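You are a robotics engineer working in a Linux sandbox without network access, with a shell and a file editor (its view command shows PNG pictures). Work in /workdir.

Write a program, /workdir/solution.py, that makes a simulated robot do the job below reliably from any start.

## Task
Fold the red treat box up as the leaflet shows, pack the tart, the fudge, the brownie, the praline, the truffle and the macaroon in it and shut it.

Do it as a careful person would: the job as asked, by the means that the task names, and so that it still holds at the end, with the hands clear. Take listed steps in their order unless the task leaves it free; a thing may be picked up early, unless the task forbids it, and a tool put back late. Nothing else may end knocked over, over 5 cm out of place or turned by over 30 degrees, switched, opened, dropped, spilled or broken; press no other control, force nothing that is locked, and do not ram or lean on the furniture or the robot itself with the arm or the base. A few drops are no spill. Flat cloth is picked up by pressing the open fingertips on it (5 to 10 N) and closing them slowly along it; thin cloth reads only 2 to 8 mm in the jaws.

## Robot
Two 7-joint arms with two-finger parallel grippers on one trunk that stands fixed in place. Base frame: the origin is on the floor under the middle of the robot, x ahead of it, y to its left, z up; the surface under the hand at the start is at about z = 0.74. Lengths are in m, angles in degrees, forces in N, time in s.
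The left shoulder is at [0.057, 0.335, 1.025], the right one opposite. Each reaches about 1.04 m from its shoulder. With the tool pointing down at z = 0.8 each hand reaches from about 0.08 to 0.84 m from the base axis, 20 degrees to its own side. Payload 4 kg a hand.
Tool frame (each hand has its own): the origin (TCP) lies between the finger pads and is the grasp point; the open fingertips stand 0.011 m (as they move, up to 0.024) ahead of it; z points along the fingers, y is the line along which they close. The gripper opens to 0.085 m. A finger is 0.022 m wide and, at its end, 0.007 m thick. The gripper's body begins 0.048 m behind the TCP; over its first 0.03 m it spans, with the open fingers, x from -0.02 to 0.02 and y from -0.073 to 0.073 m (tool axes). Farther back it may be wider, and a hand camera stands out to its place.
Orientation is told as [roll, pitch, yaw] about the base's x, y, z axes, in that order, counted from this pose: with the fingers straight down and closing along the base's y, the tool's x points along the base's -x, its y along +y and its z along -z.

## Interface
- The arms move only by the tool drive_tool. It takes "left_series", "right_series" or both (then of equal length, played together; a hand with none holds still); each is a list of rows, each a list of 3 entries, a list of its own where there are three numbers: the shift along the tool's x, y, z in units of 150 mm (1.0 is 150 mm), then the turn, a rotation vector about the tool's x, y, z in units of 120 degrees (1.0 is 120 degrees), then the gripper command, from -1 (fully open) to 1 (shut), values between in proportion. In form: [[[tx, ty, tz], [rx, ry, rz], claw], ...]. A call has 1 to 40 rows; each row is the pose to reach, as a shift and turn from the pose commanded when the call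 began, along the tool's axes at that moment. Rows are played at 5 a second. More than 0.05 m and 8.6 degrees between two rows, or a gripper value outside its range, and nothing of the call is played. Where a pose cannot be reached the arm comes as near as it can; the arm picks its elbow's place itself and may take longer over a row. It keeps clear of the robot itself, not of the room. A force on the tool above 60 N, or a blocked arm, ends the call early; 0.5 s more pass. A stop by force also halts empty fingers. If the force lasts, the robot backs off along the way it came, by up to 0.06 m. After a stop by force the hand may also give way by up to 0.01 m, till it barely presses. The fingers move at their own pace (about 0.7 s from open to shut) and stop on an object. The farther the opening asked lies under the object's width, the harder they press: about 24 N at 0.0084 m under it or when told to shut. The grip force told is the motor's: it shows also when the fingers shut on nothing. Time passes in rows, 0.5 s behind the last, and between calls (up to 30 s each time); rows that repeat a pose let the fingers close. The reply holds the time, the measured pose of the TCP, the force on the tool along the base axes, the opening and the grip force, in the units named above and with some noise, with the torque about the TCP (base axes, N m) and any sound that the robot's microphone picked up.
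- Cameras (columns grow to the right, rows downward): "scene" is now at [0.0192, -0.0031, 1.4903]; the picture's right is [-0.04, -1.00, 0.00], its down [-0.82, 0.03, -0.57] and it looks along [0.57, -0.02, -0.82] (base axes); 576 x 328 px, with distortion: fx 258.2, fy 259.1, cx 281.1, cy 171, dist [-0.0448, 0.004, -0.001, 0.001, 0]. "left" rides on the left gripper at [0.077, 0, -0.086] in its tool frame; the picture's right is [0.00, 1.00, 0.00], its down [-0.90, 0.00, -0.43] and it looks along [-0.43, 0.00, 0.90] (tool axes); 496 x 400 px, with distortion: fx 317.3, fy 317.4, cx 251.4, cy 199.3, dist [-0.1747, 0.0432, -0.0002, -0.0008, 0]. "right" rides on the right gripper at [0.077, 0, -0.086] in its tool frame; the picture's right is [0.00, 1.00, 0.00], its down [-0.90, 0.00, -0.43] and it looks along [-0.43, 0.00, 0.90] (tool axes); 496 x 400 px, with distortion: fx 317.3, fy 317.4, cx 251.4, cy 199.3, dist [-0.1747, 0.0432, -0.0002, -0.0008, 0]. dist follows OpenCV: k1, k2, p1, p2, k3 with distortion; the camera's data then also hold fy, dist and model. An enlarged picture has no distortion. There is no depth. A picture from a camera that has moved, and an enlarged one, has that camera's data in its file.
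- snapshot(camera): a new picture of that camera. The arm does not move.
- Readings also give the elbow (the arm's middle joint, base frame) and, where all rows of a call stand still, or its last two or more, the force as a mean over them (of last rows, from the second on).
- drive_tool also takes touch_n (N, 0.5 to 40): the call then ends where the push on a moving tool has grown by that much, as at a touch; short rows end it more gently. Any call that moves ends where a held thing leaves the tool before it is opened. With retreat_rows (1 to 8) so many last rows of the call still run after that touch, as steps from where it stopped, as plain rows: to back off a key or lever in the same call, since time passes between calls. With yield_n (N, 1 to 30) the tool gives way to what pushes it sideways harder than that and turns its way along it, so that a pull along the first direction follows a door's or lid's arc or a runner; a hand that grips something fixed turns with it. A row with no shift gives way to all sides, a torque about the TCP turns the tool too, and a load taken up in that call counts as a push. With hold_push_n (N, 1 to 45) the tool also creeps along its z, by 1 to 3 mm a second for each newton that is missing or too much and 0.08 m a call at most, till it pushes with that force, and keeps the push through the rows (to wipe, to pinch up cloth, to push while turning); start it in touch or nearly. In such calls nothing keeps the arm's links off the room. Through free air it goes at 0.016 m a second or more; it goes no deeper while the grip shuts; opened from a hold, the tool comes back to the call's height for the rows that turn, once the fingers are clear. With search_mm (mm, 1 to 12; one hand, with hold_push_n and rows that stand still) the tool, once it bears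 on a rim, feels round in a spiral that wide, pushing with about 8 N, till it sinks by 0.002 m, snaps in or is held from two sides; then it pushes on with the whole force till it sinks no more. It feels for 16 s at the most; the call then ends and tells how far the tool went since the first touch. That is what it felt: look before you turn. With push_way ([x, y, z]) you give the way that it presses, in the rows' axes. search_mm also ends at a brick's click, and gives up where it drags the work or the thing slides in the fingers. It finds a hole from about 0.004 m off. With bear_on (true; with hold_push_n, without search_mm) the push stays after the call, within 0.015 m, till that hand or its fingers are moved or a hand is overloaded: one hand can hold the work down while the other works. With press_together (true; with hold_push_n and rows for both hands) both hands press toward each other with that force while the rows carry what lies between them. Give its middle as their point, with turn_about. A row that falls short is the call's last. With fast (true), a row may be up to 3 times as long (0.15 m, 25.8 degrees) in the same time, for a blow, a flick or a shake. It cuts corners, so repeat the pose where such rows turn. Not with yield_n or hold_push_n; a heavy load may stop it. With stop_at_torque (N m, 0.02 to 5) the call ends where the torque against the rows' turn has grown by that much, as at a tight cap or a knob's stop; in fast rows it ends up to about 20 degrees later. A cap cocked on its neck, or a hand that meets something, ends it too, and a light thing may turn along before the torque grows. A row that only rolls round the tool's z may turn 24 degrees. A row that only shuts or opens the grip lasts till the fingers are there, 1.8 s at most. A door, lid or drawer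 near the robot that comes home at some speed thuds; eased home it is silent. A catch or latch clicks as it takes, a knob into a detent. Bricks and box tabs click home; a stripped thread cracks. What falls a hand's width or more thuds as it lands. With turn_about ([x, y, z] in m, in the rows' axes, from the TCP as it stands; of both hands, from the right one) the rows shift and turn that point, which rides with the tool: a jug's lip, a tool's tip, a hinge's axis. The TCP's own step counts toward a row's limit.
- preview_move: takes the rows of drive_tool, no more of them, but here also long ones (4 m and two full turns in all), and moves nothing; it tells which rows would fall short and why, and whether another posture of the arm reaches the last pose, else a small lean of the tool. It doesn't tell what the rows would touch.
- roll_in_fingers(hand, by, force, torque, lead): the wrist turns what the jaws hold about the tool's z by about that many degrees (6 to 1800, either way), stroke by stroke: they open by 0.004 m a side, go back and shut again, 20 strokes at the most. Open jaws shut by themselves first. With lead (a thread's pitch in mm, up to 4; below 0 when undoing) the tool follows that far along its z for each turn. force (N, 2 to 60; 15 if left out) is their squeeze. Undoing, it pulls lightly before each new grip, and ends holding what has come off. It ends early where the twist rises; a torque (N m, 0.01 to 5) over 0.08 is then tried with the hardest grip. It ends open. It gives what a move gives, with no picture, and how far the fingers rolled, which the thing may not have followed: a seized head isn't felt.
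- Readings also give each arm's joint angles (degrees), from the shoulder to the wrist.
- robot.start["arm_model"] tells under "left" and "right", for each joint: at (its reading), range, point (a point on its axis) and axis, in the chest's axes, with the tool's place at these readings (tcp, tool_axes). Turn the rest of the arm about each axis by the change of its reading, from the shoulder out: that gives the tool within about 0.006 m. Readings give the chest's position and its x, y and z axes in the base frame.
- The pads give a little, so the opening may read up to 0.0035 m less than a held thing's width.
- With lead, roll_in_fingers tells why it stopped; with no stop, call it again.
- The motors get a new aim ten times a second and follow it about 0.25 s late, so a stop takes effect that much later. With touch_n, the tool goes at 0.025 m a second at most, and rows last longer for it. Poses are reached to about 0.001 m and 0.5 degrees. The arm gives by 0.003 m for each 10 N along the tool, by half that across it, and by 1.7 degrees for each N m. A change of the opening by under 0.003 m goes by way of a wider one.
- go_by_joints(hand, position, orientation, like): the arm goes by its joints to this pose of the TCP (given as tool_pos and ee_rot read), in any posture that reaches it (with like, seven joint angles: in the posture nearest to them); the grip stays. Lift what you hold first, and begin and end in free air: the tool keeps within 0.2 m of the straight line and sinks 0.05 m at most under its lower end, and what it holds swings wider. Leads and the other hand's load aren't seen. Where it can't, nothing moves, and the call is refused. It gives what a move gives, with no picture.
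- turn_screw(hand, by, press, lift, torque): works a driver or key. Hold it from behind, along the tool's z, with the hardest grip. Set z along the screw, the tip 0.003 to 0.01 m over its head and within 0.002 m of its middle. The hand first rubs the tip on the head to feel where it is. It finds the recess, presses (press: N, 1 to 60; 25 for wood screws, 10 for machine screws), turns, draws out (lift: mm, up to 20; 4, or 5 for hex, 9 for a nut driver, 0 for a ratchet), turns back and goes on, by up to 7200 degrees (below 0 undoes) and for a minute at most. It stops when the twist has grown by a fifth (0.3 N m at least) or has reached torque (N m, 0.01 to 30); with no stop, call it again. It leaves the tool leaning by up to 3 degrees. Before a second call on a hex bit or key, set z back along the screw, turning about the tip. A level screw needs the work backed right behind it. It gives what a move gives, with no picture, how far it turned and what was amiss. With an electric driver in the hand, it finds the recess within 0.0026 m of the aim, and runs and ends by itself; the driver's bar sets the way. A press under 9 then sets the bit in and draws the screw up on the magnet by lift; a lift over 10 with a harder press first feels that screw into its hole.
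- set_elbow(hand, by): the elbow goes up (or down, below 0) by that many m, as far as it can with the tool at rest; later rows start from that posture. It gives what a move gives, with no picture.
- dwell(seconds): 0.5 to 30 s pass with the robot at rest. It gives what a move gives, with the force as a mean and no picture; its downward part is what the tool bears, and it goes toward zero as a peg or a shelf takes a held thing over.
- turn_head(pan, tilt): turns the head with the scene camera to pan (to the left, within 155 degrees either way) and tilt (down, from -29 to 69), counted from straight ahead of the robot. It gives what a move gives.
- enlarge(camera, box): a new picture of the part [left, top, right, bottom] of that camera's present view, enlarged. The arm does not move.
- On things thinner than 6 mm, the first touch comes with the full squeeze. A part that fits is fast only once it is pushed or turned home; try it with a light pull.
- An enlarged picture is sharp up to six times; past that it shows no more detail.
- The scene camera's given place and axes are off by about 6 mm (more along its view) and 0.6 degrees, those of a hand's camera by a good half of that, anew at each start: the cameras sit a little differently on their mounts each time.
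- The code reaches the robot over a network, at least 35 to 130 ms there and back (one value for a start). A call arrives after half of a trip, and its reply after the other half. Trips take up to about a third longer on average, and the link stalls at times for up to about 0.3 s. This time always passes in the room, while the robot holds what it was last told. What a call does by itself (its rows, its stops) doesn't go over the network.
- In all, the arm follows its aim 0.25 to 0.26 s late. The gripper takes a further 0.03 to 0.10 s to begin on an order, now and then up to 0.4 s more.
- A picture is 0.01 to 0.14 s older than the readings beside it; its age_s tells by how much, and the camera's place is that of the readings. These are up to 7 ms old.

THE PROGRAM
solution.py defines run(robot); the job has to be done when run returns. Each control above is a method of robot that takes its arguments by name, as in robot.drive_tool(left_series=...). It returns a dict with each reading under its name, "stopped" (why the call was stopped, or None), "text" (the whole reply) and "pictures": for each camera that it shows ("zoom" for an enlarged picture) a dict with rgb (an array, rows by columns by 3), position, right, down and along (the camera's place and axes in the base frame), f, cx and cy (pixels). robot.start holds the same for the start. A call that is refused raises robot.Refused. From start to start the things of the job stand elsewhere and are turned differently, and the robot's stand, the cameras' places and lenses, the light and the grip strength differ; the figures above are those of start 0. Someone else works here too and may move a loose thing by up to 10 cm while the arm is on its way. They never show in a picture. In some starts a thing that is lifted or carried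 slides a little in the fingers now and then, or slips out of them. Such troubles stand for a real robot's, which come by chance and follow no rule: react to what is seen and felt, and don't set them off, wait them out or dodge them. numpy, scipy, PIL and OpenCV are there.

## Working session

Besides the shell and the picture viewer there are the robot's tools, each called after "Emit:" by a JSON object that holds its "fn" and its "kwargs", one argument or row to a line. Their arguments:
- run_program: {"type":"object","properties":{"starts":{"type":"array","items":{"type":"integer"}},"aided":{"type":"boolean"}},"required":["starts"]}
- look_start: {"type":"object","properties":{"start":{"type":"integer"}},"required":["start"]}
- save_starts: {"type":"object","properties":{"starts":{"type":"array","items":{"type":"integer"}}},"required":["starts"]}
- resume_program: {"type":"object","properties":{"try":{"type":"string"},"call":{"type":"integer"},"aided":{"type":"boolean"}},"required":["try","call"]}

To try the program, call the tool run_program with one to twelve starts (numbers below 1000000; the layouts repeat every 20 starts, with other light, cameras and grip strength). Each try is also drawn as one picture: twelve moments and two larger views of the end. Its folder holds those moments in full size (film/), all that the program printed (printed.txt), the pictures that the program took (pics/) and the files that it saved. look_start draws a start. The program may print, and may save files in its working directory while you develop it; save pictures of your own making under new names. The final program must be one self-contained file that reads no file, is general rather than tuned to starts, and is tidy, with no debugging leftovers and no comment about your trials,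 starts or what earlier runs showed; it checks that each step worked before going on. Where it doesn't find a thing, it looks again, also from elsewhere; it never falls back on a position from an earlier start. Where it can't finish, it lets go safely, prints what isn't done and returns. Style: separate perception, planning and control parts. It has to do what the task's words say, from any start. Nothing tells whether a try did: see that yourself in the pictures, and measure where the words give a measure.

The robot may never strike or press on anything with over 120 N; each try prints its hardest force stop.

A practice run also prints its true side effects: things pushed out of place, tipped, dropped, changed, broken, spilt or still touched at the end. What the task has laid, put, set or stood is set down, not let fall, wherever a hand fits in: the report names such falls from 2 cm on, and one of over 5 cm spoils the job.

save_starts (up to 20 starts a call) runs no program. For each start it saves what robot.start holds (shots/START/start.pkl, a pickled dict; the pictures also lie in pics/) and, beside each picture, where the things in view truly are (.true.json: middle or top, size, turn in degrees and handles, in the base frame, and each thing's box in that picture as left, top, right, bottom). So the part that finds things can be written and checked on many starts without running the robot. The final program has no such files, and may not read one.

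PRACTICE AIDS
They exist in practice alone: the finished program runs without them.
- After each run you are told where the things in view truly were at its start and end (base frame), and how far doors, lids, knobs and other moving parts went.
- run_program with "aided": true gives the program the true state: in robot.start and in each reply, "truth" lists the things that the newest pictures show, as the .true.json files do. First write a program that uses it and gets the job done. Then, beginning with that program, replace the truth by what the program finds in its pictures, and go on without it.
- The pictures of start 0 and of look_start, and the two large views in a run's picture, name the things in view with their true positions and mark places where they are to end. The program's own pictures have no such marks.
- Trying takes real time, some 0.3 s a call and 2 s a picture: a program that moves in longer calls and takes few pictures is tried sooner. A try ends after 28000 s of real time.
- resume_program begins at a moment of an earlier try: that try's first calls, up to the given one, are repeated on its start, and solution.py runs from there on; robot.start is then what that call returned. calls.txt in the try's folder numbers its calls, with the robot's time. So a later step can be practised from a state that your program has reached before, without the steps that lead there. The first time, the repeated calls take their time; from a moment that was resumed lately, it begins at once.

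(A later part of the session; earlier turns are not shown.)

```bash
cd /workdir && wc -l src/*.py && cat src/f_job.py
```

```text
   125 src/a_geometry.py
   181 src/b_model.py
   456 src/c_perception.py
   332 src/d_planning.py
   104 src/dev.py
   158 src/e_control.py
   682 src/f_job.py
  2038 total
# ======================================================================================
# The job
# ======================================================================================

REST = {"left": (0.40, 0.29, 0.27), "right": (0.36, -0.55, 0.27)}
DRAG_FORCE = 18.0
SHUT_WITHIN = 150e-6  # m2 of card that may show outside the outline of a shut box
MOST_RIGHTINGS = 6
FRONT = ("front wall", "wall top", "inner wall")
UNREADABLE = (ArithmeticError, LookupError, ValueError, cv2.error)  # what a picture may cause that shows nothing of use


class Job:
    def __init__(self, robot):
        self.hands = Hands(robot)
        self.eyes = Eyes(robot, self.hands)
        self.box = Box(Frame([0.5, -0.15, ROUGH_TABLE_HEIGHT], 0))
        self.table = None
        self.treats = dict.fromkeys(TREATS)  # each as it was last seen
        self.released = {}  # each as it last left the hand
        self.fallen = set()  # those that may lie any way up
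        self.rightings = 0

    @property
    def frame(self):
        return self.box.frame

    # ---------------------------------------------------------------- means

    def survey(self, search=None, *hands):
        """Look at the box; what is packed in it goes along if it has moved."""
        packed, before = self.packed(), self.frame
        self.box = self.eyes.survey(self.box, search or {}, hands)
        self.treats.update({name: piece.carried(before, self.frame) for name, piece in packed.items()})

    def packed(self):
        return {name: piece for name, piece in self.treats.items() if piece and self.box.encloses(piece.origin)}

    def move(self, hand, *poses, **options):
        return self.hands.move(**{hand: list(poses)}, **options)

    def raised(self, pose, height=OVER_WALLS):
        return pose.at_height(max(pose.tip[2], self.frame.origin[2] + height))

    def way_to(self, hand, pose, height=OVER_WALLS):
        """Up, across and down to a pose; a wide turn goes by way of the wrist's middle position."""
        up, over = self.raised(self.hands.aim[hand], height), self.raised(pose, height)
        halfway = Pose((up.tip + over.tip) / 2, self.frame.tool(180), up.opening)
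        return [up, halfway, over, pose] if up.axes[:, 1] @ over.axes[:, 1] < -0.5 else [up, over, pose]

    def travel(self, hand, pose, **options):
        """Go to a pose over all that is in the way, the elbow kept off the room's walls."""
        way = self.way_to(hand, pose, passing_height(self.frame, self.hands.aim[hand].tip, pose.tip))
        if self.hands.elbow_juts(hand, pose):
            self.move(hand, way[0], **options)
            self.hands.call("set_elbow", hand=hand, by=0.2)
        self.move(hand, *way, **options)

    def rest_pose(self, hand):
        return Frame([0, 0, self.frame.origin[2]], 0).pose(REST[hand])

    def hold(self, hand, spot, lean, others=()):
        """Set a fingertip on a flat part of the box, to press it to the table."""
        for _ in range(7):
            tip = self.frame.local(self.hands.aim[hand].tip)
            tilt = lean_in_reach(hand, self.frame, [*spot, 0], lean, others=others)
            down = self.frame.pose([*spot, CARD + tip_droop(tilt) - 0.001], lean=tilt)
            if norm(tip[:2] - spot) > 0.015 or tip[2] > OVER_WALLS + 0.01:
                self.move(hand, *self.way_to(hand, self.raised(down)))
                self.survey(None, hand)
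            elif tip[2] > 0.025:
                self.move(hand, self.raised(down), down.moved(UP * 0.01), down)
                self.survey()
            else:
                return
        raise Failure("the box does not keep still")

    def bear(self, hand, sideways=(0, 0), most=32.0):
        """Bear down with the holding hand, leaning against a push that is to come."""
        force = min(most, bearable(hand, self.hands.aim[hand]))
        try:
            self.hands.press({hand: self.frame.way([*sideways, -force])})
            self.move(hand, self.hands.aim[hand], push=-UP * force, bear_on=True)
        except Blocked:
            if force < 15:
                raise
            self.bear(hand, sideways, force - 3)

    def let_go(self, hand):
        self.hands.ease_off(hand)
        self.move(hand, self.hands.aim[hand].moved(UP * 0.015), self.raised(self.hands.aim[hand]), slack=0.04)

    def withdraw(self):
        """Let go of the work and bring both hands to rest."""
        hands = self.hands
        for hand in REST:
            with suppress(Failure):
                hands.ease_off(hand)
                if hands.holds(hand):
                    self.move(hand, *[hands.aim[hand].opened(min(hands.width(hand) + 0.02, MAX_OPENING))] * 3, slack=0.04)
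            with suppress(Failure):
                pose, rest = hands.aim[hand], self.rest_pose(hand)
                back = pose.moved(-0.04 * pose.axes[:, 2])
                self.move(hand, back, self.raised(back), slack=0.1)
                if hands.elbow_juts(hand, rest):
                    hands.call("set_elbow", hand=hand, by=0.2)
                self.move(hand, self.raised(hands.aim[hand], REST[hand][2]), rest, slack=0.1)

    def attempt(self, step, folds):
        """Do a step. Where it fails: let go, see how the box and these folds stand, and try again."""
        search = {name: span for name in PANELS for ending, span in folds.items() if name.endswith(ending)}
        failures = []
        while len(failures) < 3:
            try:
                if failures and self.table:
                    self.look_from("left", self.frame.point([0.08, 0.1 + 0.06 * len(failures), 0]), 0.28)
                    self.survey(search, "left")
                return step(self)
            except (Failure, *UNREADABLE) as failure:
                failures.append(failure)
                self.withdraw()
        raise Failure(failures[0])

    # ---------------------------------------------------------------- getting ready

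    def find_blank(self):
        hands, eyes = self.hands, self.eyes
        for hand in ("right", "left"):
            hands.swing(hand, self.rest_pose(hand))
        for pan, tilt in ((-4, 57), (-18, 52), (10, 52)):
            hands.call("turn_head", pan=pan, tilt=tilt)
            with suppress(Failure):
                self.box = find_box(eyes.snap("scene"), self.box, 0.35, 180)
                self.box = eyes.calibrate([eyes.zoom_on(self.box)], self.box)
                self.box = eyes.calibrate(self.look_over_blank(), self.box)
                self.table = Table(eyes.wide, self.box)
                return
            self.withdraw()
        raise Failure("the flat box is not to be seen")

    def look_over_blank(self):
        """Views of the blank from the head and from both hands; the table's height is felt as well."""
        hands, views = self.hands, [self.eyes.zoom_on(self.box)]
        for height, turned in ((0.22, 90), (0.13, 0)):
            poses = {}
            for hand, side, y in (("left", 1, 0.12), ("right", -1, -0.19)):
                lean = lean_in_reach(hand, self.frame, [0, y, height])
                poses[hand] = self.frame.pose([0, y, height], 180 - side * turned - self.frame.yaw, lean)
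            hands.move(**{hand: [pose] for hand, pose in poses.items()})
            views += [self.eyes.snap(hand) for hand in poses]
        self.move("right", hands.aim["right"].at_height(self.frame.origin[2] + 0.02))
        if not hands.touch("right", -UP * 0.04):
            raise Failure("the table is not where it seems to be")
        pose = hands.aim["right"]
        height = pose.tip[2] - np.abs(pose.axes[2, :2]) @ (HALF_FINGER, 0.0075) - CARD + 0.0005
        self.box = Box(Frame([*self.frame.origin[:2], height], self.frame.yaw))
        return views

    def slide_blank(self):
        """Draw the blank with two fingertips to where there is room to fold it."""
        for _ in range(5):
            goal = choose_work_place(self.table, self.frame)
            if goal is None:
                return
            self.drag(goal)
            self.box = self.eyes.locate(self.box, list(PANELS), 0.2)
        if norm(self.frame.origin - goal.origin) > 0.025:
            raise Failure("the blank does not slide")

    def drag(self, goal):
        hands, frame, path = self.hands, self.frame, drag_path(self.frame, goal)
        backs = np.array([[0, y, 0] for y in (-0.28, -0.25, -0.22, -0.19, -0.12)])
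        back = backs[np.argmax(np.append(self.table.support(frame.point(backs))[:-1] > 0.04, True))]
        ways = {}
        for hand, spot, side in (("left", vec(0, 0.18, 0), 1), ("right", back, -1)):
            spots = np.array([step.point(spot) for step in path])
            nearest = np.linalg.norm((spots - SHOULDER[hand])[:, :2], axis=1).min()  # close in, the wrist must stay bent
            lean = lean_in_reach(hand, goal, goal.local(spots), (np.interp(nearest, [0.3, 0.42], [4, -8]), 10 * side))
            spot = spot + UP * (CARD + tip_droop(lean) - 0.001)
            way = [Pose(step.point(spot), goal.tool(180, lean)) for step in path]
            ways[hand] = way + [way[-1].moved(unit(way[-1].tip - way[0].tip + UP * 1e-4) * DRAG_FORCE * GIVE / 2)]
        hands.move(**{hand: self.way_to(hand, way[0], 0.05) for hand, way in ways.items()})
        hands.press({hand: -UP * DRAG_FORCE for hand in ways}, tolerance=4.0)
        hands.move(**{hand: [pose.at_height(hands.aim[hand].tip[2]) for pose in way[1:]] for hand, way in ways.items()},
                   step=0.02, slack=0.04)
        hands.ease_off(*ways)
        hands.move(**{hand: [hands.aim[hand].moved(UP * 0.015), self.raised(hands.aim[hand], 0.12)] for hand in ways},
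                   slack=0.04)

    # ---------------------------------------------------------------- folding

    def pry(self, hand, spot, out, yaw, lean, radius, top, push):
        """Raise a flat panel a little by the friction of a fingertip that presses against its edge."""
        hands, inward = self.hands, -self.frame.way(out)
        beside = self.frame.pose(spot + UP * (0.005 + tip_droop(lean)), yaw, lean)
        self.move(hand, *self.way_to(hand, beside.moved(UP * 0.028)))
        if self.move(hand, beside, touch_n=4.0) and hands.aim[hand].tip[2] > beside.tip[2] + 0.006:
            raise Failure("something lies in the finger's way")
        hands.touch(hand, beside.tip - UP * 0.008 - hands.aim[hand].tip)
        self.move(hand, *[hands.aim[hand].moved(-UP * min(0.0005 * row, 0.0015)) for row in range(1, 7)], push=inward * push)
        start = hands.aim[hand].moved(UP * max(0.0, hands.force(hand)[2]) * GIVE / 2)
        arc = [start.moved(radius * (inward * (1 - cosd(a)) + UP * sind(a))) for a in np.linspace(0, top, 7)]
        self.move(hand, *arc, push=(inward * cosd(top / 3) - UP * sind(top / 3)) * push)
        start = hands.aim[hand]
        off = -inward * ((spot - self.frame.local(start.tip)) @ out + 0.002)
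        self.move(hand, *[start.moved(off * share - UP * 0.006 * share) for share in (0.35, 0.7, 1.0, 1.0)], slack=0.03)

    def crease(self, flap, angle):
        """Fold a panel far over and keep it there, so that it springs back to upright."""
        way, start = flap.creasing(self.frame, angle), self.hands.aim["right"]
        self.move("right", *([way[0].at_height(start.tip[2])] if norm(start.tip - way[0].tip) > 0.02 else []), *way, slack=0.02)
        self.hands.settle("right", way[-1], tries=4)
        self.hands.call("dwell", seconds=5)
        off = [Pose(self.frame.point(flap.fold + flap.out * out + UP * up), way[6].axes) for out, up in ((0.035, 0.05), (0.05, OVER_WALLS))]
        self.move("right", *way[:-5:-1], *off)

    def fold_up(self, name, pry_along, crease_along, angle, enough):
        """With the left hand holding its parent down, stand a panel up with the right one."""
        flap = Flap(name, pry_along)
        ears = {ear: (-40, 15) for ear, panel in PANELS.items() if panel.parent == name}
        push = 14.0
        for _ in range(7):
            if self.box.angles[name] >= enough:
                return
            if self.box.angles[name] < 8:
                self.bear("left", flap.out[:2] * push / 2)
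                self.pry("right", flap.beside(0.006, 0), flap.out, flap.yaw,
                         flap.lean(self.frame, [flap.beside(0.01, 0), flap.behind(45)]), flap.length, 42, push)
                self.survey({name: (0, 45)}, "right")
                push = min(push + 2, 18)
            else:
                if self.hands.force("left")[2] < 10:
                    self.bear("left")
                self.crease(Flap(name, crease_along), angle)
                self.survey({name: (0, 110), **ears}, "right")
                angle = min(angle + 3, 160)
        if self.box.angles[name] < enough - 4:
            raise Failure("the %s does not stay up" % name)

    def fold_sides(self):
        self.hold("left", (0, 0.058), (-10, 22), Flap("near side", 0.03).creasing(self.frame, 30)
                  + Flap("near side", -0.04).creasing(self.frame, 150))
        for side in SIDES.values():
            self.fold_up(side + " side", 0.03, -0.04, 154, 84)

    def fold_ear(self, hand, sx, sy, lean=(0, 0)):
        def at(*angles):
            return [behind_ear(self.frame, hand, sx, sy, angle, lean) for angle in angles]

        name = "%s %s ear" % (SIDES[sx], ENDS[sy])
        for last in (162, 166, 170):
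            if self.box.angles[name] < 72:
                first = min(-30.0, self.box.angles[name] - 20) if self.box.angles[name] < 40 else self.box.angles[name] - 35
                self.move(hand, *self.way_to(hand, *at(first)), *at(*np.linspace(first, last, 11)[1:]), *at(last))
                self.move(hand, *at(140, 110, 80, 50), self.raised(*at(50)))
                self.survey({SIDES[sx] + " side": (70, 100), name: (-40, 130)}, hand)
        if self.box.angles[name] < 72:
            raise Failure("the %s does not stay in" % name)

    def straighten_side(self, sx):
        """Nudge a side that leans out, since it would lift its ear into the way of the inner wall."""
        name = SIDES[sx] + " side"
        for x in (0.1015, 0.099):
            if self.box.angles[name] >= 88:
                return
            lean = lean_in_reach("left", self.frame, [sx * 0.125, 0.07, 0.035], (0, 12), (0.4, 1.0))
            x -= sx * 0.021 * np.tan(np.radians(lean[0])) * (sx * lean[0] < 0)
            off, on = (self.frame.pose([sx * out, 0.07, 0.035], lean=lean) for out in (x + 0.023, x))
            self.move("left", *self.way_to("left", off), on, on)
            self.move("left", off, self.raised(off))
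            self.survey({name: (70, 100)}, "left")

    def fold_ears(self):
        self.hold("left", (0, 0.058), (-10, 22))
        self.bear("left", most=20.0)
        for sx in (1, -1):
            self.fold_ear("right", sx, -1)
        self.let_go("left")
        self.move("left", self.frame.pose([0, 0.16, 0.1], lean=(0, 10)))
< truncated lines 288-407 >
...04, -0.02))
        self.move("right", frame.pose([0, -0.33, 0.18], 135), behind_lid(frame, 0.12))
        self.survey({"back wall": (0, 40), "lid": (-20, 20), "flap": (60, 100)}, "right")

    def raise_back(self):
        """Lift the lid until a finger fits under it, then push it up till the back wall stands."""
        self.let_go("left")
        self.hold("left", (0, 0.02), (0, 15))
        self.bear("left", (0, -2), most=25.0)
        for _ in range(3):
            if self.lid_rise() < 9:
                self.lift_by_flap()
        if self.lid_rise() < 9:
            raise Failure("the lid does not come off the table")
        self.get_behind_lid(0.12)
        self.move("right", self.frame.pose([0, -0.365, 0.02], 90, (0, -LID_LEAN)), *[under_lid_end(self.frame, rise) for rise in (9, 16)])
        self.push_back_wall()
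        self.move("right", behind_lid(self.frame, 0.06))
        self.survey({"back wall": (10, 80), "lid": (-25, 30)}, "right")
        if self.box.angles["back wall"] < 20:
            raise Failure("the back wall does not stay raised")
        self.let_go("left")

    def push_back_wall(self):
        """Keep the wall upright for a while by a push on the wall itself: a push on the lid may bend the lid's fold instead."""
        against = against_back_wall(self.frame)
        self.move("right", *down_behind_lid(self.frame), *against)
        self.hands.settle("right", against[-1], limit=12.0)
        self.hands.call("dwell", seconds=5)
        self.move("right", *against[-2::-1])

    def get_behind_lid(self, height):
        now = self.frame.local(self.hands.aim["right"].tip)[2]
        self.move("right", behind_lid(self.frame, min(now, 0.15)), behind_lid(self.frame, height))

    def lid_rise(self):
        """How steeply the lid's end is seen from the foot of the back wall."""
        end = self.frame.local(self.box.point("lid", [0, FLAP_FOLD, CARD / 2]))
        return np.degrees(np.arctan2(end[2] - CARD / 2, -HALF_DEPTH - end[1]))

    # ---------------------------------------------------------------- packing

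    def note_treats(self, view, middle, reach, sought):
        """Bring the treats up to date from a view; tell whether it shows the sought one."""
        known = {name: piece for name, piece in self.packed().items() if name != sought}
        expected = {name: piece for name, piece in self.treats.items() if name not in known}
        seen = name_blobs(find_blobs(view, self.box, self.table, middle, reach, known.values()), expected, self.fallen, self.box)
        if ROLLER in seen and ROLLER in self.fallen and not self.box.encloses(seen[ROLLER].origin):
            seen[ROLLER].top = find_top(view, seen[ROLLER])
        self.treats.update(seen)
        return sought in seen

    def look_from(self, hand, point, height):
        """A hand's view from above a point; the fingers stand open, out of the way."""
        spot = Frame([*point[:2], self.frame.origin[2]], 0)
        self.travel(hand, spot.pose([0, 0, height], lean=lean_in_reach(hand, spot, [0, 0, height]), opening=MAX_OPENING))
        return self.eyes.snap(hand)

    def search_for(self, name):
        """Look over both halves of the table for a treat, from ever other places."""
        for hand, spot in (("left", REST["left"]), ("left", (0.33, 0.08)), ("left", self.frame.origin), ("left", (0.6, 0.05)),
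                           ("left", (0.6, 0.3)), ("right", (0.62, -0.3)), ("right", (0.45, -0.55))):
            from_hand = self.look_from(hand, spot, 0.25)
            if hand == "right":
                self.travel(hand, self.rest_pose(hand))
            self.eyes.snap("scene")
            for middle in (vec(0.54, 0.15, self.frame.origin[2]), vec(0.54, -0.45, self.frame.origin[2])):
                from_head = self.eyes.zoom(middle + [(x, y, 0) for x in (-0.32, 0.32) for y in (-0.33, 0.33)])
                if any(self.note_treats(view, middle, 0.4, name) for view in (from_head, from_hand)):
                    return True
        self.fallen.add(name)
        return False

    def plan_transfer(self, hand, name, kind=Transfer):
        others = [piece for other, piece in self.treats.items() if piece and other != name]
        return min((kind(hand, pitches, name, self.treats[name], self.frame, self.table, others) for pitches in kind.PITCHES),
                   key=lambda transfer: transfer.cost)

    def is_settled(self, transfer):
        """Whether a treat lies in the box as it should, or where the jaws cannot get round it."""
        piece = self.packed().get(transfer.name)
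        if piece and lies_clear(piece, self.frame):
            return norm(transfer.slot.origin - piece.origin) < 0.012 or transfer.gap < 0.001 or len(self.packed()) == len(TREATS)
        return bool(piece) and transfer.gap < -0.002

    def approach(self, transfer):
        """Hover over a treat and look at it from close by; tell whether it is there."""
        hand, name, last = transfer.hand, transfer.name, self.treats[transfer.name].origin
        self.travel(hand, gripping(transfer.grasp, transfer.pitch, MAX_OPENING).at_height(self.frame.origin[2] + OVER_WALLS))
        self.survey()
        if not (self.note_treats(self.eyes.snap(hand), last, 0.17, name)
                or self.note_treats(self.look_from(hand, last + vec(0.03, 0, 0), 0.18), last, 0.2, name)):
            self.treats[name] = None
            return False
        return norm(self.treats[name].origin - last) < 0.03

    def pick(self, transfer):
        """Close the jaws on a treat just until they feel it; tell whether they hold it."""
        hands, hand, treat = self.hands, transfer.hand, transfer.treat
        around = gripping(transfer.grasp, transfer.pitch, transfer.span + TAKING_PLAY)
        self.move(hand, *self.way_to(hand, around.moved(UP * 0.07)))
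        if not hands.touch(hand, around.tip - hands.aim[hand].tip):
            hands.settle(hand, around, tolerance=0.003)
        if norm(hands.aim[hand].tip - around.tip) < 0.004:
            for opening in treat.grips(transfer.span):
                self.move(hand, *[around.opened(opening)] * 4)
                if hands.holds(hand, 0.9):
                    break
            if hands.holds(hand) and (hands.width(hand) < transfer.span + 0.005 or not treat.is_upright):
                return True
            self.move(hand, around, around)
        self.move(hand, self.raised(hands.aim[hand]))
        return False

    def set_down(self, hand, place, pitch, highest=0.012):
        """Lower the held treat till it meets something; tell whether that is no higher over the place, or it is gone."""
        hands = self.hands
        down = gripping(place, pitch, hands.aim[hand].opening)
        hands.touch(hand, down.tip - UP * 0.004 - hands.aim[hand].tip)
        return hands.aim[hand].tip[2] < down.tip[2] + highest or not hands.holds(hand)

    def carry_in(self, transfer):
        """Bring the held treat down in its slot, unless it slips away; where something is in the way, seek other room."""
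        hand, start, taken = transfer.hand, transfer.grasp, []
        for highest in (0.012, 0.012, 0.012, 0.048 - transfer.treat.height):
            if self.move(hand, *transfer.carrying(self.frame, start, self.hands.aim[hand].opening)):
                return
            before = self.frame
            self.survey()
            if norm(self.frame.origin - before.origin) < 0.005:
                if self.set_down(hand, transfer.slot, transfer.last_pitch, highest):
                    return
                taken.append(transfer.slot)
            self.move(hand, self.raised(self.hands.aim[hand]))
            start, (_, transfer.slot) = transfer.slot, transfer.find_slot(self.frame, [*self.packed().values(), *taken])
        raise Failure("there is no room in the box")

    def put(self, transfer):
        """Set the held treat down in its slot or, failing that, back where it was."""
        hands, hand, name = self.hands, transfer.hand, transfer.name
        self.treats[name] = None
        try:
            self.carry_in(transfer)
        except Failure:
            self.travel(hand, self.raised(gripping(transfer.grasp, transfer.pitch, hands.aim[hand].opening)))
            self.set_down(hand, transfer.grasp, transfer.pitch)
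            raise
        pose = hands.aim[hand]
        self.released[name] = Piece(transfer.treat, [*pose.tip[:2], transfer.slot.origin[2]], transfer.slot.yaw)
        if hands.holds(hand):
            self.treats[name] = self.released[name]
        else:
            self.fallen.add(name)
        self.move(hand, *[pose.opened(max(transfer.span, hands.width(hand)) + LEAVING_PLAY)] * 3)

    def check_in_box(self, view, name):
        if not self.note_treats(view, self.frame.origin, 0.17, name):
            self.treats[name] = None

    def set_upright(self, hand, name):
        """Turn a treat that has rolled over back towards upright, where there is room; tell whether that was tried."""
        if self.treats[name].top[2] > cosd(30) or self.rightings >= MOST_RIGHTINGS:
            return False
        righting = self.plan_transfer(hand, name, Righting)
        if righting.cost > 60:
            return False
        self.rightings += 1
        try:
            if self.pick(righting):
                self.put(righting)
        except Failure:
            self.withdraw()
        return True

    def fetch(self, transfer):
        """One try at bringing a treat to its slot."""
        if self.approach(transfer) and not self.set_upright(transfer.hand, transfer.name):
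            transfer = self.plan_transfer(transfer.hand, transfer.name)
            if not self.is_settled(transfer) and transfer.gap > WALL_IN_JAWS and self.pick(transfer):
                self.put(transfer)
                self.check_in_box(self.look_from(transfer.hand, self.frame.origin, 0.135), transfer.name)

    def pack_treat(self, name):
        for _ in range(8 + MOST_RIGHTINGS):
            if not self.treats[name] and not self.search_for(name):
                if name in self.released and self.box.encloses(self.released[name].origin):
                    print("The %s left the hand within the box, but is not made out there or anywhere else." % name)
                    self.treats[name] = self.released[name]
                return
            transfer = self.plan_transfer("left", name)
            if self.is_settled(transfer):
                return
            other = self.plan_transfer("right", name) if transfer.cost > 30 else transfer
            if other.cost < transfer.cost - 20:
                self.travel("left", self.rest_pose("left"))
                self.fetch(other)
                self.travel("right", self.rest_pose("right"))
            else:
                self.fetch(transfer)

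    def pack(self):
        for name in TREATS:
            self.pack_treat(name)
        self.survey()
        view = self.look_from("left", self.frame.origin, 0.135)
        for name in self.packed():
            self.check_in_box(view, name)
        for name in TREATS:
            if name not in self.packed():
                self.pack_treat(name)
        if len(self.packed()) < len(TREATS):
            raise Failure("not in the box: " + ", ".join(name for name in TREATS if name not in self.packed()))
        self.move("left", self.hands.aim["left"].opened(0.0))

    # ---------------------------------------------------------------- shutting

    def swing_lid_over(self):
        """Swing the lid till its wings are in. The finger must not rub upward on it: that tips the box."""
        self.get_behind_lid(0.06)
        if self.box.angles["lid"] < 13:
            up, over = over_with_straight_lid(self.frame)
        else:
            self.push_back_wall()
            up, over = over_with_bent_lid(self.frame, self.box.angles["lid"])
        self.move("right", *up)
        if self.move("right", *over, touch_n=16.0):
            raise Failure("the lid catches on something")

    def bring_lid_in(self):
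        """The right hand turns the lid; the left one keeps the box from sliding and tucks the flap in."""
        frame = self.frame

        def left(y, z, lean):
            return frame.pose([0, y, z], lean=(0, lean))

        self.travel("left", left(0.125, 0.075, 30))
        self.move("left", left(0.114, 0.04, 30), left(0.1055, 0.04, 30))
        self.swing_lid_over()
        self.move("left", left(0.128, 0.045, 25), left(0.1235, 0.066, 25), *[left(y, 0.066, 25) for y in (0.1035, 0.0935, 0.0855, 0.0855)])
        self.move("right", *[on_lid(frame, swing, 0.05) for swing in (164, 164, 168, 168, 172, 172)], slack=0.025)
        self.move("left", left(0.0985, 0.068, 25), left(0.16, 0.08, 25))
        self.move("right", *[on_lid(frame, swing, 0.05) for swing in (176, 179, 182, 182)], slack=0.025)

    def shut_lid(self):
        """Bring the lid home and keep it pressed until its folds have set."""
        self.survey({"back wall": (10, 95), "lid": (-25, 95)} if self.box.angles["lid"] < 70 else None)
        if self.box.angles["lid"] < 70:
            self.bring_lid_in()
        else:
            self.move("right", *self.way_to("right", on_lid(self.frame, 168, 0.12), 0.13), slack=0.025)
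        self.move("right", *[self.hands.aim["right"]] * 10, push=-UP * 10, bear_on=True)
        self.hands.call("dwell", seconds=8)
        self.let_go("right")
        self.withdraw()
        self.box = self.box.folded({name: 90.0 for name in with_offspring(["back wall"]) + ["near back ear", "far back ear"]})
        self.hands.call("dwell", seconds=3)
        self.survey()
        self.box = self.box.folded({"back wall": 90.0, "lid": 91.0, "flap": 90.0})
        if red_beyond(self.eyes.zoom_on(self.box), self.box) > SHUT_WITHIN:
            raise Failure("the lid does not stay shut")


LID_FOLDS = {"back wall": (0, 95), "lid": (-25, 95), "flap": (50, 110)}
STEPS = [  # what is to be done, how, and the folds (by their names' endings) that a failed try may leave at any angle
    ("find the flat box", Job.find_blank, {}),
    ("draw it into reach", Job.slide_blank, {}),
    ("fold up the sides", Job.fold_sides, {"side": (0, 110), "ear": (-40, 15)}),
    ("turn the ears in", Job.fold_ears, {"side": (70, 100), "ear": (-40, 130)}),
    ("fold the front wall up and over the ears", Job.fold_front, {"front wall": (0, 95)}),
    ("fold up the lid's wings and flap", Job.fold_wings, {"wing": (0, 110), "flap": (0, 110)}),
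    ("raise the back wall", Job.raise_back, LID_FOLDS),
    ("pack the treats", Job.pack, {}),
    ("shut the lid", Job.shut_lid, LID_FOLDS)]


def run(robot):
    job = Job(robot)
    for number, (_, step, folds) in enumerate(STEPS):
        try:
            job.attempt(step, folds)
        except Failure as failure:
            print("Stopped: %s. Not done: %s." % (failure, "; ".join(text for text, _, _ in STEPS[number:])))
            return
    print("The box is folded, packed and shut.")
```

```bash
cd /workdir && cat src/e_control.py && sed -n 1,181p src/b_model.py
```

```text
# ======================================================================================
# Control
# ======================================================================================

EASY_POSTURE = [0, 25, 0, 90, 0, 65, 0]


class Hands:
    """Drives the arms along lists of poses and keeps their latest readings."""

    def __init__(self, robot):
        self.robot, self.reply = robot, robot.start
        self.aim, self.clicks = {}, 0
        for hand in SHOULDER:
            width = self.width(hand)
            self.aim[hand] = self.measured(hand, 0.0 if width < 0.012 else min(width, MAX_OPENING))

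    def width(self, hand):
        return self.reply[hand + "_gripper_width"]

    def force(self, hand):
        return np.array(self.reply[hand + "_force"])

    def holds(self, hand, force=0.6):
        return self.reply[hand + "_grip_force"] > force and self.width(hand) > 0.0015

    def measured(self, hand, opening):
        axes = Rotation.from_euler("xyz", self.reply[hand + "_ee_rot"], degrees=True).as_matrix() @ TOOL_DOWN
        return Pose(np.array(self.reply[hand + "_tool_pos"]) + axes[:, 2] * tip_reach(opening), axes, opening)

    def balls(self):
        """Balls (middle and radius) that together cover both arms."""
        balls = []
        for hand, pose in self.aim.items():
            half, elbow = self.width(hand) / 2, np.array(self.reply[hand + "_elbow"])
            finger = [(0.008, half + 0.006, 0.015), (0.024, half + 0.007, 0.016), (0.04, half + 0.01, 0.019),
                      (0.06, half + 0.017, 0.023), (0.085, half / 2 + 0.032, 0.031)]
            balls += [(*pose.behind(up, y=side * out), radius) for up, out, radius in finger for side in (-1, 1)]
            balls.append((*pose.behind(0.128, x=0.072), 0.036))
            for a, b in ((pose.behind(0.135), pose.wrist), (pose.wrist, elbow), (elbow, SHOULDER[hand])):
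                balls += [(*middle, 0.064) for middle in np.linspace(a, b, 7)]
        return balls

    def _steps(self, hand, way, step):
        a, steps = self.aim[hand], []
        for b in way:
            spin = Rotation.from_matrix(a.axes.T @ b.axes).as_rotvec()
            length = max(norm(b.tip - a.tip), norm(b.tcp - a.tcp))
            only_rolls = length < 1e-5 and norm(spin[:2]) < 1e-5
            count = max(1, int(np.ceil(max(length / step, np.degrees(norm(spin)) / (22 if only_rolls else 8.3)))))
            for t in np.arange(1, count + 1) / count:
                steps.append(Pose(a.tip + (b.tip - a.tip) * t, a.axes @ Rotation.from_rotvec(spin * t).as_matrix(),
                                  a.opening + (b.opening - a.opening) * t))
            a = b
        return steps

    def _rows(self, hand, poses):
        a = self.aim[hand]
        return [[(a.axes.T @ (p.tcp - a.tcp) / 0.15).tolist(),
                 (np.degrees(Rotation.from_matrix(a.axes.T @ p.axes).as_rotvec()) / 120).tolist(),
                 float(np.clip(1 - 2 * p.opening / MAX_OPENING, -1, 1))] for p in poses]

    def move(self, step=0.045, push=None, slack=0.015, **options):
        """Take the hands named left= and right= through their poses; tell whether the move was cut short.

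        Poses count from where a hand is measured to be, so a load that it bears is carried along.
        push is a force to keep up on the way, slack how far a hand may end from its last pose.
        """
        ways = {hand: self._steps(hand, options.pop(hand), step) for hand in SHOULDER if hand in options}
        count = max(map(len, ways.values()))
        ways = {hand: way + way[-1:] * (count - len(way)) for hand, way in ways.items()}
        if push is not None:
            options.update(hold_push_n=round(norm(push), 2), push_way=(unit(push) @ self.aim[next(iter(ways))].axes).tolist())
        for first in range(0, count, 40):
            part = {hand: way[first:first + 40] for hand, way in ways.items()}
            rows = {hand + "_series": self._rows(hand, way) for hand, way in part.items()}
            try:
                self.reply = self.robot.drive_tool(**rows, **options)
            except self.robot.Refused as refusal:
                raise Failure("a move was refused: %s" % refusal)
            stopped = self.reply["stopped"]
            self._update({hand: way[-1] for hand, way in part.items()}, stopped)
            if stopped and "touch_n" not in options and "held thing left" not in stopped:
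                raise (Blocked if "blocked" in stopped else Failure)(stopped)
            if stopped:
                return True
            for hand, way in part.items():
                if push is None and norm(self.aim[hand].tip - way[-1].tip) > slack:
                    raise Failure("the %s hand did not get where it was sent" % hand)
        return False

    def _update(self, sent, stopped):
        self.clicks += sum(line.count("click") for line in self.reply["text"].splitlines() if line.startswith("heard"))
        for hand in SHOULDER:
            last = sent.get(hand, self.aim[hand])
            now = self.measured(hand, last.opening)
            astray = norm(now.axes - last.axes) > 0.04 and norm(self.force(hand)) < 2.5
            self.aim[hand] = now if astray or (stopped and hand in sent) else Pose(now.tip, last.axes, last.opening)

    def call(self, control, **arguments):
        """Use one of the robot's controls that leave the tools where they are."""
        with suppress(self.robot.Refused):
            self.reply = getattr(self.robot, control)(**arguments)
            self._update({}, None)

    def swing(self, hand, pose):
        """Go to a pose in free air, into the posture with the elbow up."""
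        orientation = Rotation.from_matrix(pose.axes @ TOOL_DOWN).as_euler("xyz", degrees=True)
        if self.reply[hand + "_joint angles"][1] < 0:  # the shoulder has to turn half round, and a low elbow would sweep wide
            self.call("set_elbow", hand=hand, by=0.2)
        try:
            self.reply = self.robot.go_by_joints(hand=hand, position=pose.tcp.tolist(),
                                                 orientation=orientation.tolist(), like=EASY_POSTURE)
            self._update({hand: pose.opened(self.aim[hand].opening)}, self.reply["stopped"])
        except self.robot.Refused:
            halfway = turn(UP, -90 if hand == "left" else 90) @ pose.axes
            self.move(**{hand: [Pose(pose.tip, halfway), pose]})
            self.call("set_elbow", hand=hand, by=0.2)
        if self.reply["stopped"]:
            raise Blocked(self.reply["stopped"])

    def elbow_juts(self, hand, pose):
        """Whether an elbow that is swung outward as now would stand out at the robot's side with the hand at a pose."""
        shoulder = SHOULDER[hand]
        outward = unit(np.cross(UP, self.aim[hand].wrist - shoulder)) * np.sign(shoulder[1])
        swung = (self.reply[hand + "_elbow"] - shoulder) @ outward
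        return swung > 0.05 and pose.wrist[1] / shoulder[1] > 0.3

    def settle(self, hand, pose, tolerance=0.001, tries=2, limit=25.0):
        """Bring a hand that gives way to a light load exactly to a pose."""
        for _ in range(tries):
            if norm(self.aim[hand].tip - pose.tip) > tolerance and norm(self.force(hand)) < limit:
                self.move(**{hand: [pose] * 2}, slack=0.03)

    def touch(self, hand, shift, force=2.0):
        """Move until the tool meets something; tell whether it did."""
        return self.move(**{hand: [self.aim[hand].moved(shift)]}, touch_n=force)

    def press(self, forces, tolerance=2.5, tries=4):
        """Bear on the work with these forces (by hand), making use of the arms' give."""
        for _ in range(tries):
            ways = {}
            for hand, force in forces.items():
                miss = force + self.force(hand)
                if norm(miss) > tolerance:
                    shift = (miss - self.inward(hand) * miss[2] * SPRAWL) * GIVE
                    ways[hand] = [self.aim[hand].moved(shift * share) for share in (0.35, 0.7, 1.0, 1.0)]
            if not ways:
                return
            self.move(**ways, slack=0.05)

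    def ease_off(self, *hands):
        self.press({hand: np.zeros(3) for hand in hands}, tolerance=4.0)

    def inward(self, hand):
        """The level way from a hand to its shoulder."""
        return unit((SHOULDER[hand] - self.aim[hand].tip) * vec(1, 1, 0))
# --------------------------------------------------------------------------------------
# The box: stiff panels, told by their corners on the flat blank, that turn about folds
# --------------------------------------------------------------------------------------

CARD = 0.003
HALF_WIDTH, HALF_DEPTH = 0.0915, 0.0965
WALL = 0.0553
EAR_FOLD = 0.0932
LID_FOLD, FLAP_FOLD, WING_FOLD = -0.1518, -0.335, 0.087
SIDES = {-1: "near", 1: "far"}
ENDS = {-1: "back", 1: "front"}


class Panel:
    """A convex piece of card whose first two corners span the fold that joins it to its parent."""

    def __init__(self, parent, corners):
        self.parent = parent
        self.corners = np.array([[x, y, CARD / 2] for x, y in corners])
        self.runs = np.roll(self.corners, -1, axis=0) - self.corners
        outward = np.array([unit(np.cross(run, UP)) for run in self.runs])
        outward *= np.sign(outward[0] @ (self.corners[0] - self.corners.mean(axis=0)))
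        self.out = -outward[0]
        self.length = float(np.max((self.corners - self.corners[0]) @ self.out))
        self.normals = np.vstack([outward, UP, -UP])
        self.offsets = np.append(np.sum(outward * self.corners, axis=1), [CARD, 0.0])
        self.is_cut = np.append(np.arange(len(corners)) > 0, [False, False])
        rim = [(corner + run * t + UP * face, unit(run))
               for corner, run in zip(self.corners, self.runs) if norm(run) > 0.012
               for t in np.linspace(0, 1, int(norm(run) / 0.007) + 2)[1:-1] for face in (-CARD / 2, CARD / 2)]
        self.rim, self.rim_way = map(np.array, zip(*rim))


def symmetric(half):
    """Corners of a panel that lies across the blank's long axis, from those on one side."""
    return [(-half[0][0], half[0][1])] + half + [(-x, y) for x, y in half[:0:-1]]


def cut_blank():
    top = HALF_DEPTH + WALL
    panels = {
        "floor": Panel(None, symmetric([(HALF_WIDTH, -HALF_DEPTH), (HALF_WIDTH, HALF_DEPTH)])),
        "front wall": Panel("floor", symmetric([(HALF_WIDTH, HALF_DEPTH), (HALF_WIDTH, top)])),
        "wall top": Panel("front wall", symmetric([(0.088, top), (0.088, 0.1583)])),
        "inner wall": Panel("wall top", symmetric([(0.088, 0.1583), (0.086, 0.2097)])),
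        "back wall": Panel("floor", symmetric([(HALF_WIDTH, -HALF_DEPTH), (HALF_WIDTH, LID_FOLD)])),
        "lid": Panel("back wall", symmetric([(WING_FOLD, LID_FOLD), (WING_FOLD, FLAP_FOLD)])),
        "flap": Panel("lid", symmetric([(0.082, FLAP_FOLD), (0.070, -0.3815)]))}
    side = [(HALF_WIDTH, -EAR_FOLD), (HALF_WIDTH, EAR_FOLD), (0.146, EAR_FOLD), (0.146, -EAR_FOLD)]
    ear = [(0.094, EAR_FOLD), (0.144, EAR_FOLD), (0.144, 0.134), (0.134, 0.1525), (0.094, 0.1525)]
    tab = [(0.033, 0.2097), (0.067, 0.2097), (0.067, 0.2127), (0.033, 0.2127)]
    wing = [(WING_FOLD, -0.328), (WING_FOLD, -0.156), (0.102, -0.164), (0.121, -0.182), (0.1335, -0.209), (0.1335, -0.31)]
    for sx, name in SIDES.items():
        panels[name + " side"] = Panel("floor", [(sx * x, y) for x, y in side])
        panels[name + " tab"] = Panel("inner wall", [(sx * x, y) for x, y in tab])
        panels[name + " wing"] = Panel("lid", [(sx * x, y) for x, y in wing])
        for sy, end in ENDS.items():
            panels["%s %s ear" % (name, end)] = Panel(name + " side", [(sx * x, sy * y) for x, y in ear])
    for panel in panels.values():
        if panel.parent and panel.length > CARD * 2:
            parent = panels[panel.parent]
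            parent.is_cut &= parent.normals @ panel.out < 0.99
    return panels


PANELS = cut_blank()


def with_offspring(names, apart=()):
    """The named panels and all that they carry, but for those that are set apart and their offspring."""
    family = list(names)
    for name, panel in PANELS.items():
        if panel.parent in family and name not in (*family, *apart):
            family.append(name)
    return family


class Box:
    """Where the box is and how far each panel is folded."""

    def __init__(self, frame, angles=None):
        self.frame, self.angles = frame, angles or dict.fromkeys(PANELS, 0.0)
        self.places = {"floor": (frame.axes, frame.origin)}
        for name, panel in PANELS.items():
            if panel.parent:
                axes, origin = self.places[panel.parent]
                fold, pivot = turn(vec(panel.out[1], -panel.out[0], 0), self.angles[name]), panel.corners[0]
                self.places[name] = (axes @ fold, origin + axes @ (pivot - fold @ pivot))

    def folded(self, angles):
        return Box(self.frame, {**self.angles, **angles})

    def point(self, name, p):
        """Where points of a panel, told as on the flat blank, are now."""
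        axes, origin = self.places[name]
        return origin + np.asarray(p, float) @ axes.T

    def cast(self, eye, rays):
        """For rays from one point: the panel that each meets first ("" for none), and whether on a red face."""
        depth, met, red = np.full(len(rays), np.inf), np.full(len(rays), "", object), np.zeros(len(rays), bool)
        for name, panel in PANELS.items():
            axes, origin = self.places[name]
            normals = panel.normals @ axes.T
            slope = rays @ normals.T + 1e-12
            at = (panel.offsets - normals @ (eye - origin)) / slope
            enters = np.where(slope < 0, at, -np.inf)
            entry = enters.max(axis=1)
            hit = (entry > 0) & (entry < depth) & (entry < np.where(slope > 0, at, np.inf).min(axis=1))
            depth[hit], met[hit], red[hit] = entry[hit], name, ~panel.is_cut[enters[hit].argmax(axis=1)]
        return met, red

    def encloses(self, point):
        return np.abs(self.frame.local(point)[:2]).max() < HALF_WIDTH


# --------------------------------------------------------------------------------------
# The treats
# --------------------------------------------------------------------------------------


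class Treat:
    """A kind of treat, lying one way up.

    size: length, width, height; slot: its place in the box; profile, of a round one: shares of its height, each with
    the share of its width there; grip: the opening that holds it gently; tint: its colour beside the table's.
    """

    def __init__(self, size, slot, profile=None, grip=None, tint=None):
        self.size, self.slot, self.profile, self.grip, self.tint = vec(*size), vec(*slot[:2], CARD), profile, grip, tint
        self.width, self.height = size[1:]
        self.is_round, self.is_upright = profile is not None, tint is not None
        around = np.arange(0, 360, 22.5) if self.is_round else np.arange(45, 360, 90)
        ring = np.stack([cosd(around), sind(around), 0 * around], axis=1)
        self.outline = (ring if self.is_round else np.sign(ring)) * self.size / 2
        self.shape = np.vstack([self.outline * wide + UP * self.height * high for high, wide in profile or ((0, 1), (1, 1))])

    def tumbled(self):
        """The treat as a fall may leave it, upside down or on edge; neither its colour nor its grip is known then."""
        if self.is_round:
            return [Treat(self.size, self.slot, [(1 - high, wide) for high, wide in self.profile])]
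        return [Treat(self.size, self.slot), Treat(self.size[[0, 2, 1]], self.slot)]

    def grips(self, span):
        """The openings to try, one after another, on the treat where it is so wide."""
        if self.is_upright and span < self.width + 0.004:
            return self.grip - np.arange(3) * 0.0015
        return np.arange(span + 0.008, self.size.min() - 0.007, -0.002)


class Piece(Frame):
    """A treat where it lies: the origin is under its middle, x runs along its length; top is where its top points."""

    def __init__(self, treat, origin, yaw):
        super().__init__(origin, yaw)
        self.treat, self.corners, self.top = treat, self.point(treat.shape), UP

    def carried(self, before, after):
        """The piece once what it lies on has gone from one frame to another."""
        return Piece(self.treat, after.point(before.local(self.origin)), self.yaw + after.yaw - before.yaw)

    def distance(self, points):
        x, y, z = np.moveaxis(np.abs(self.local(points)), -1, 0)
        half = self.treat.size / 2
        level = np.hypot(x, y) - half[0] if self.treat.is_round else np.maximum(x - half[0], y - half[1])
        return np.maximum(level, z - self.treat.height)


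TREATS = {
    "tart": Treat((0.048, 0.047, 0.018), (-0.053, 0.024), ((0, 0.75), (0.9, 1)), 0.0425, (-0.55, 0.5, 0.25)),
    "fudge": Treat((0.048, 0.034, 0.018), (-0.053, -0.035), None, 0.0305, (0.33, 0.17, 0.1)),
    "brownie": Treat((0.042, 0.042, 0.018), (0.0, 0.027), None, 0.038, (-0.7, 0.32, -0.01)),
    "praline": Treat((0.048, 0.047, 0.017), (0.053, 0.024), ((0, 0.85), (0.5, 1), (0.85, 0.85)), 0.0435, (-0.05, 0.385, 0.255)),
    "truffle": Treat((0.033, 0.032, 0.026), (0.053, -0.035), ((0, 0.7), (0.55, 1), (0.8, 0.75), (1, 0.2)), 0.029, (-0.75, 0.38, 0.03)),
    "macaroon": Treat((0.041, 0.040, 0.025), (0.0, -0.034), ((0, 0.8), (0.25, 1), (0.7, 1), (1, 0.55)), 0.037, (0.2, 0.26, 0.15))}
ROLLER = "truffle"  # nearly a ball: a flat base, a case of red paper and a dome
ROLLER_RINGS = [  # radius, height over its middle, the surface's slope, and whether it is red
    (0.003, -0.013, 180, False), (0.0068, -0.013, 180, False), (0.0105, -0.013, 180, False),
    (0.0132, -0.0107, 106, True), (0.0145, -0.006, 106, True), (0.0158, -0.001, 106, True),
    (0.0152, 0.004, 65, False), (0.012, 0.0085, 45, False), (0.007, 0.0118, 25, False)]
```

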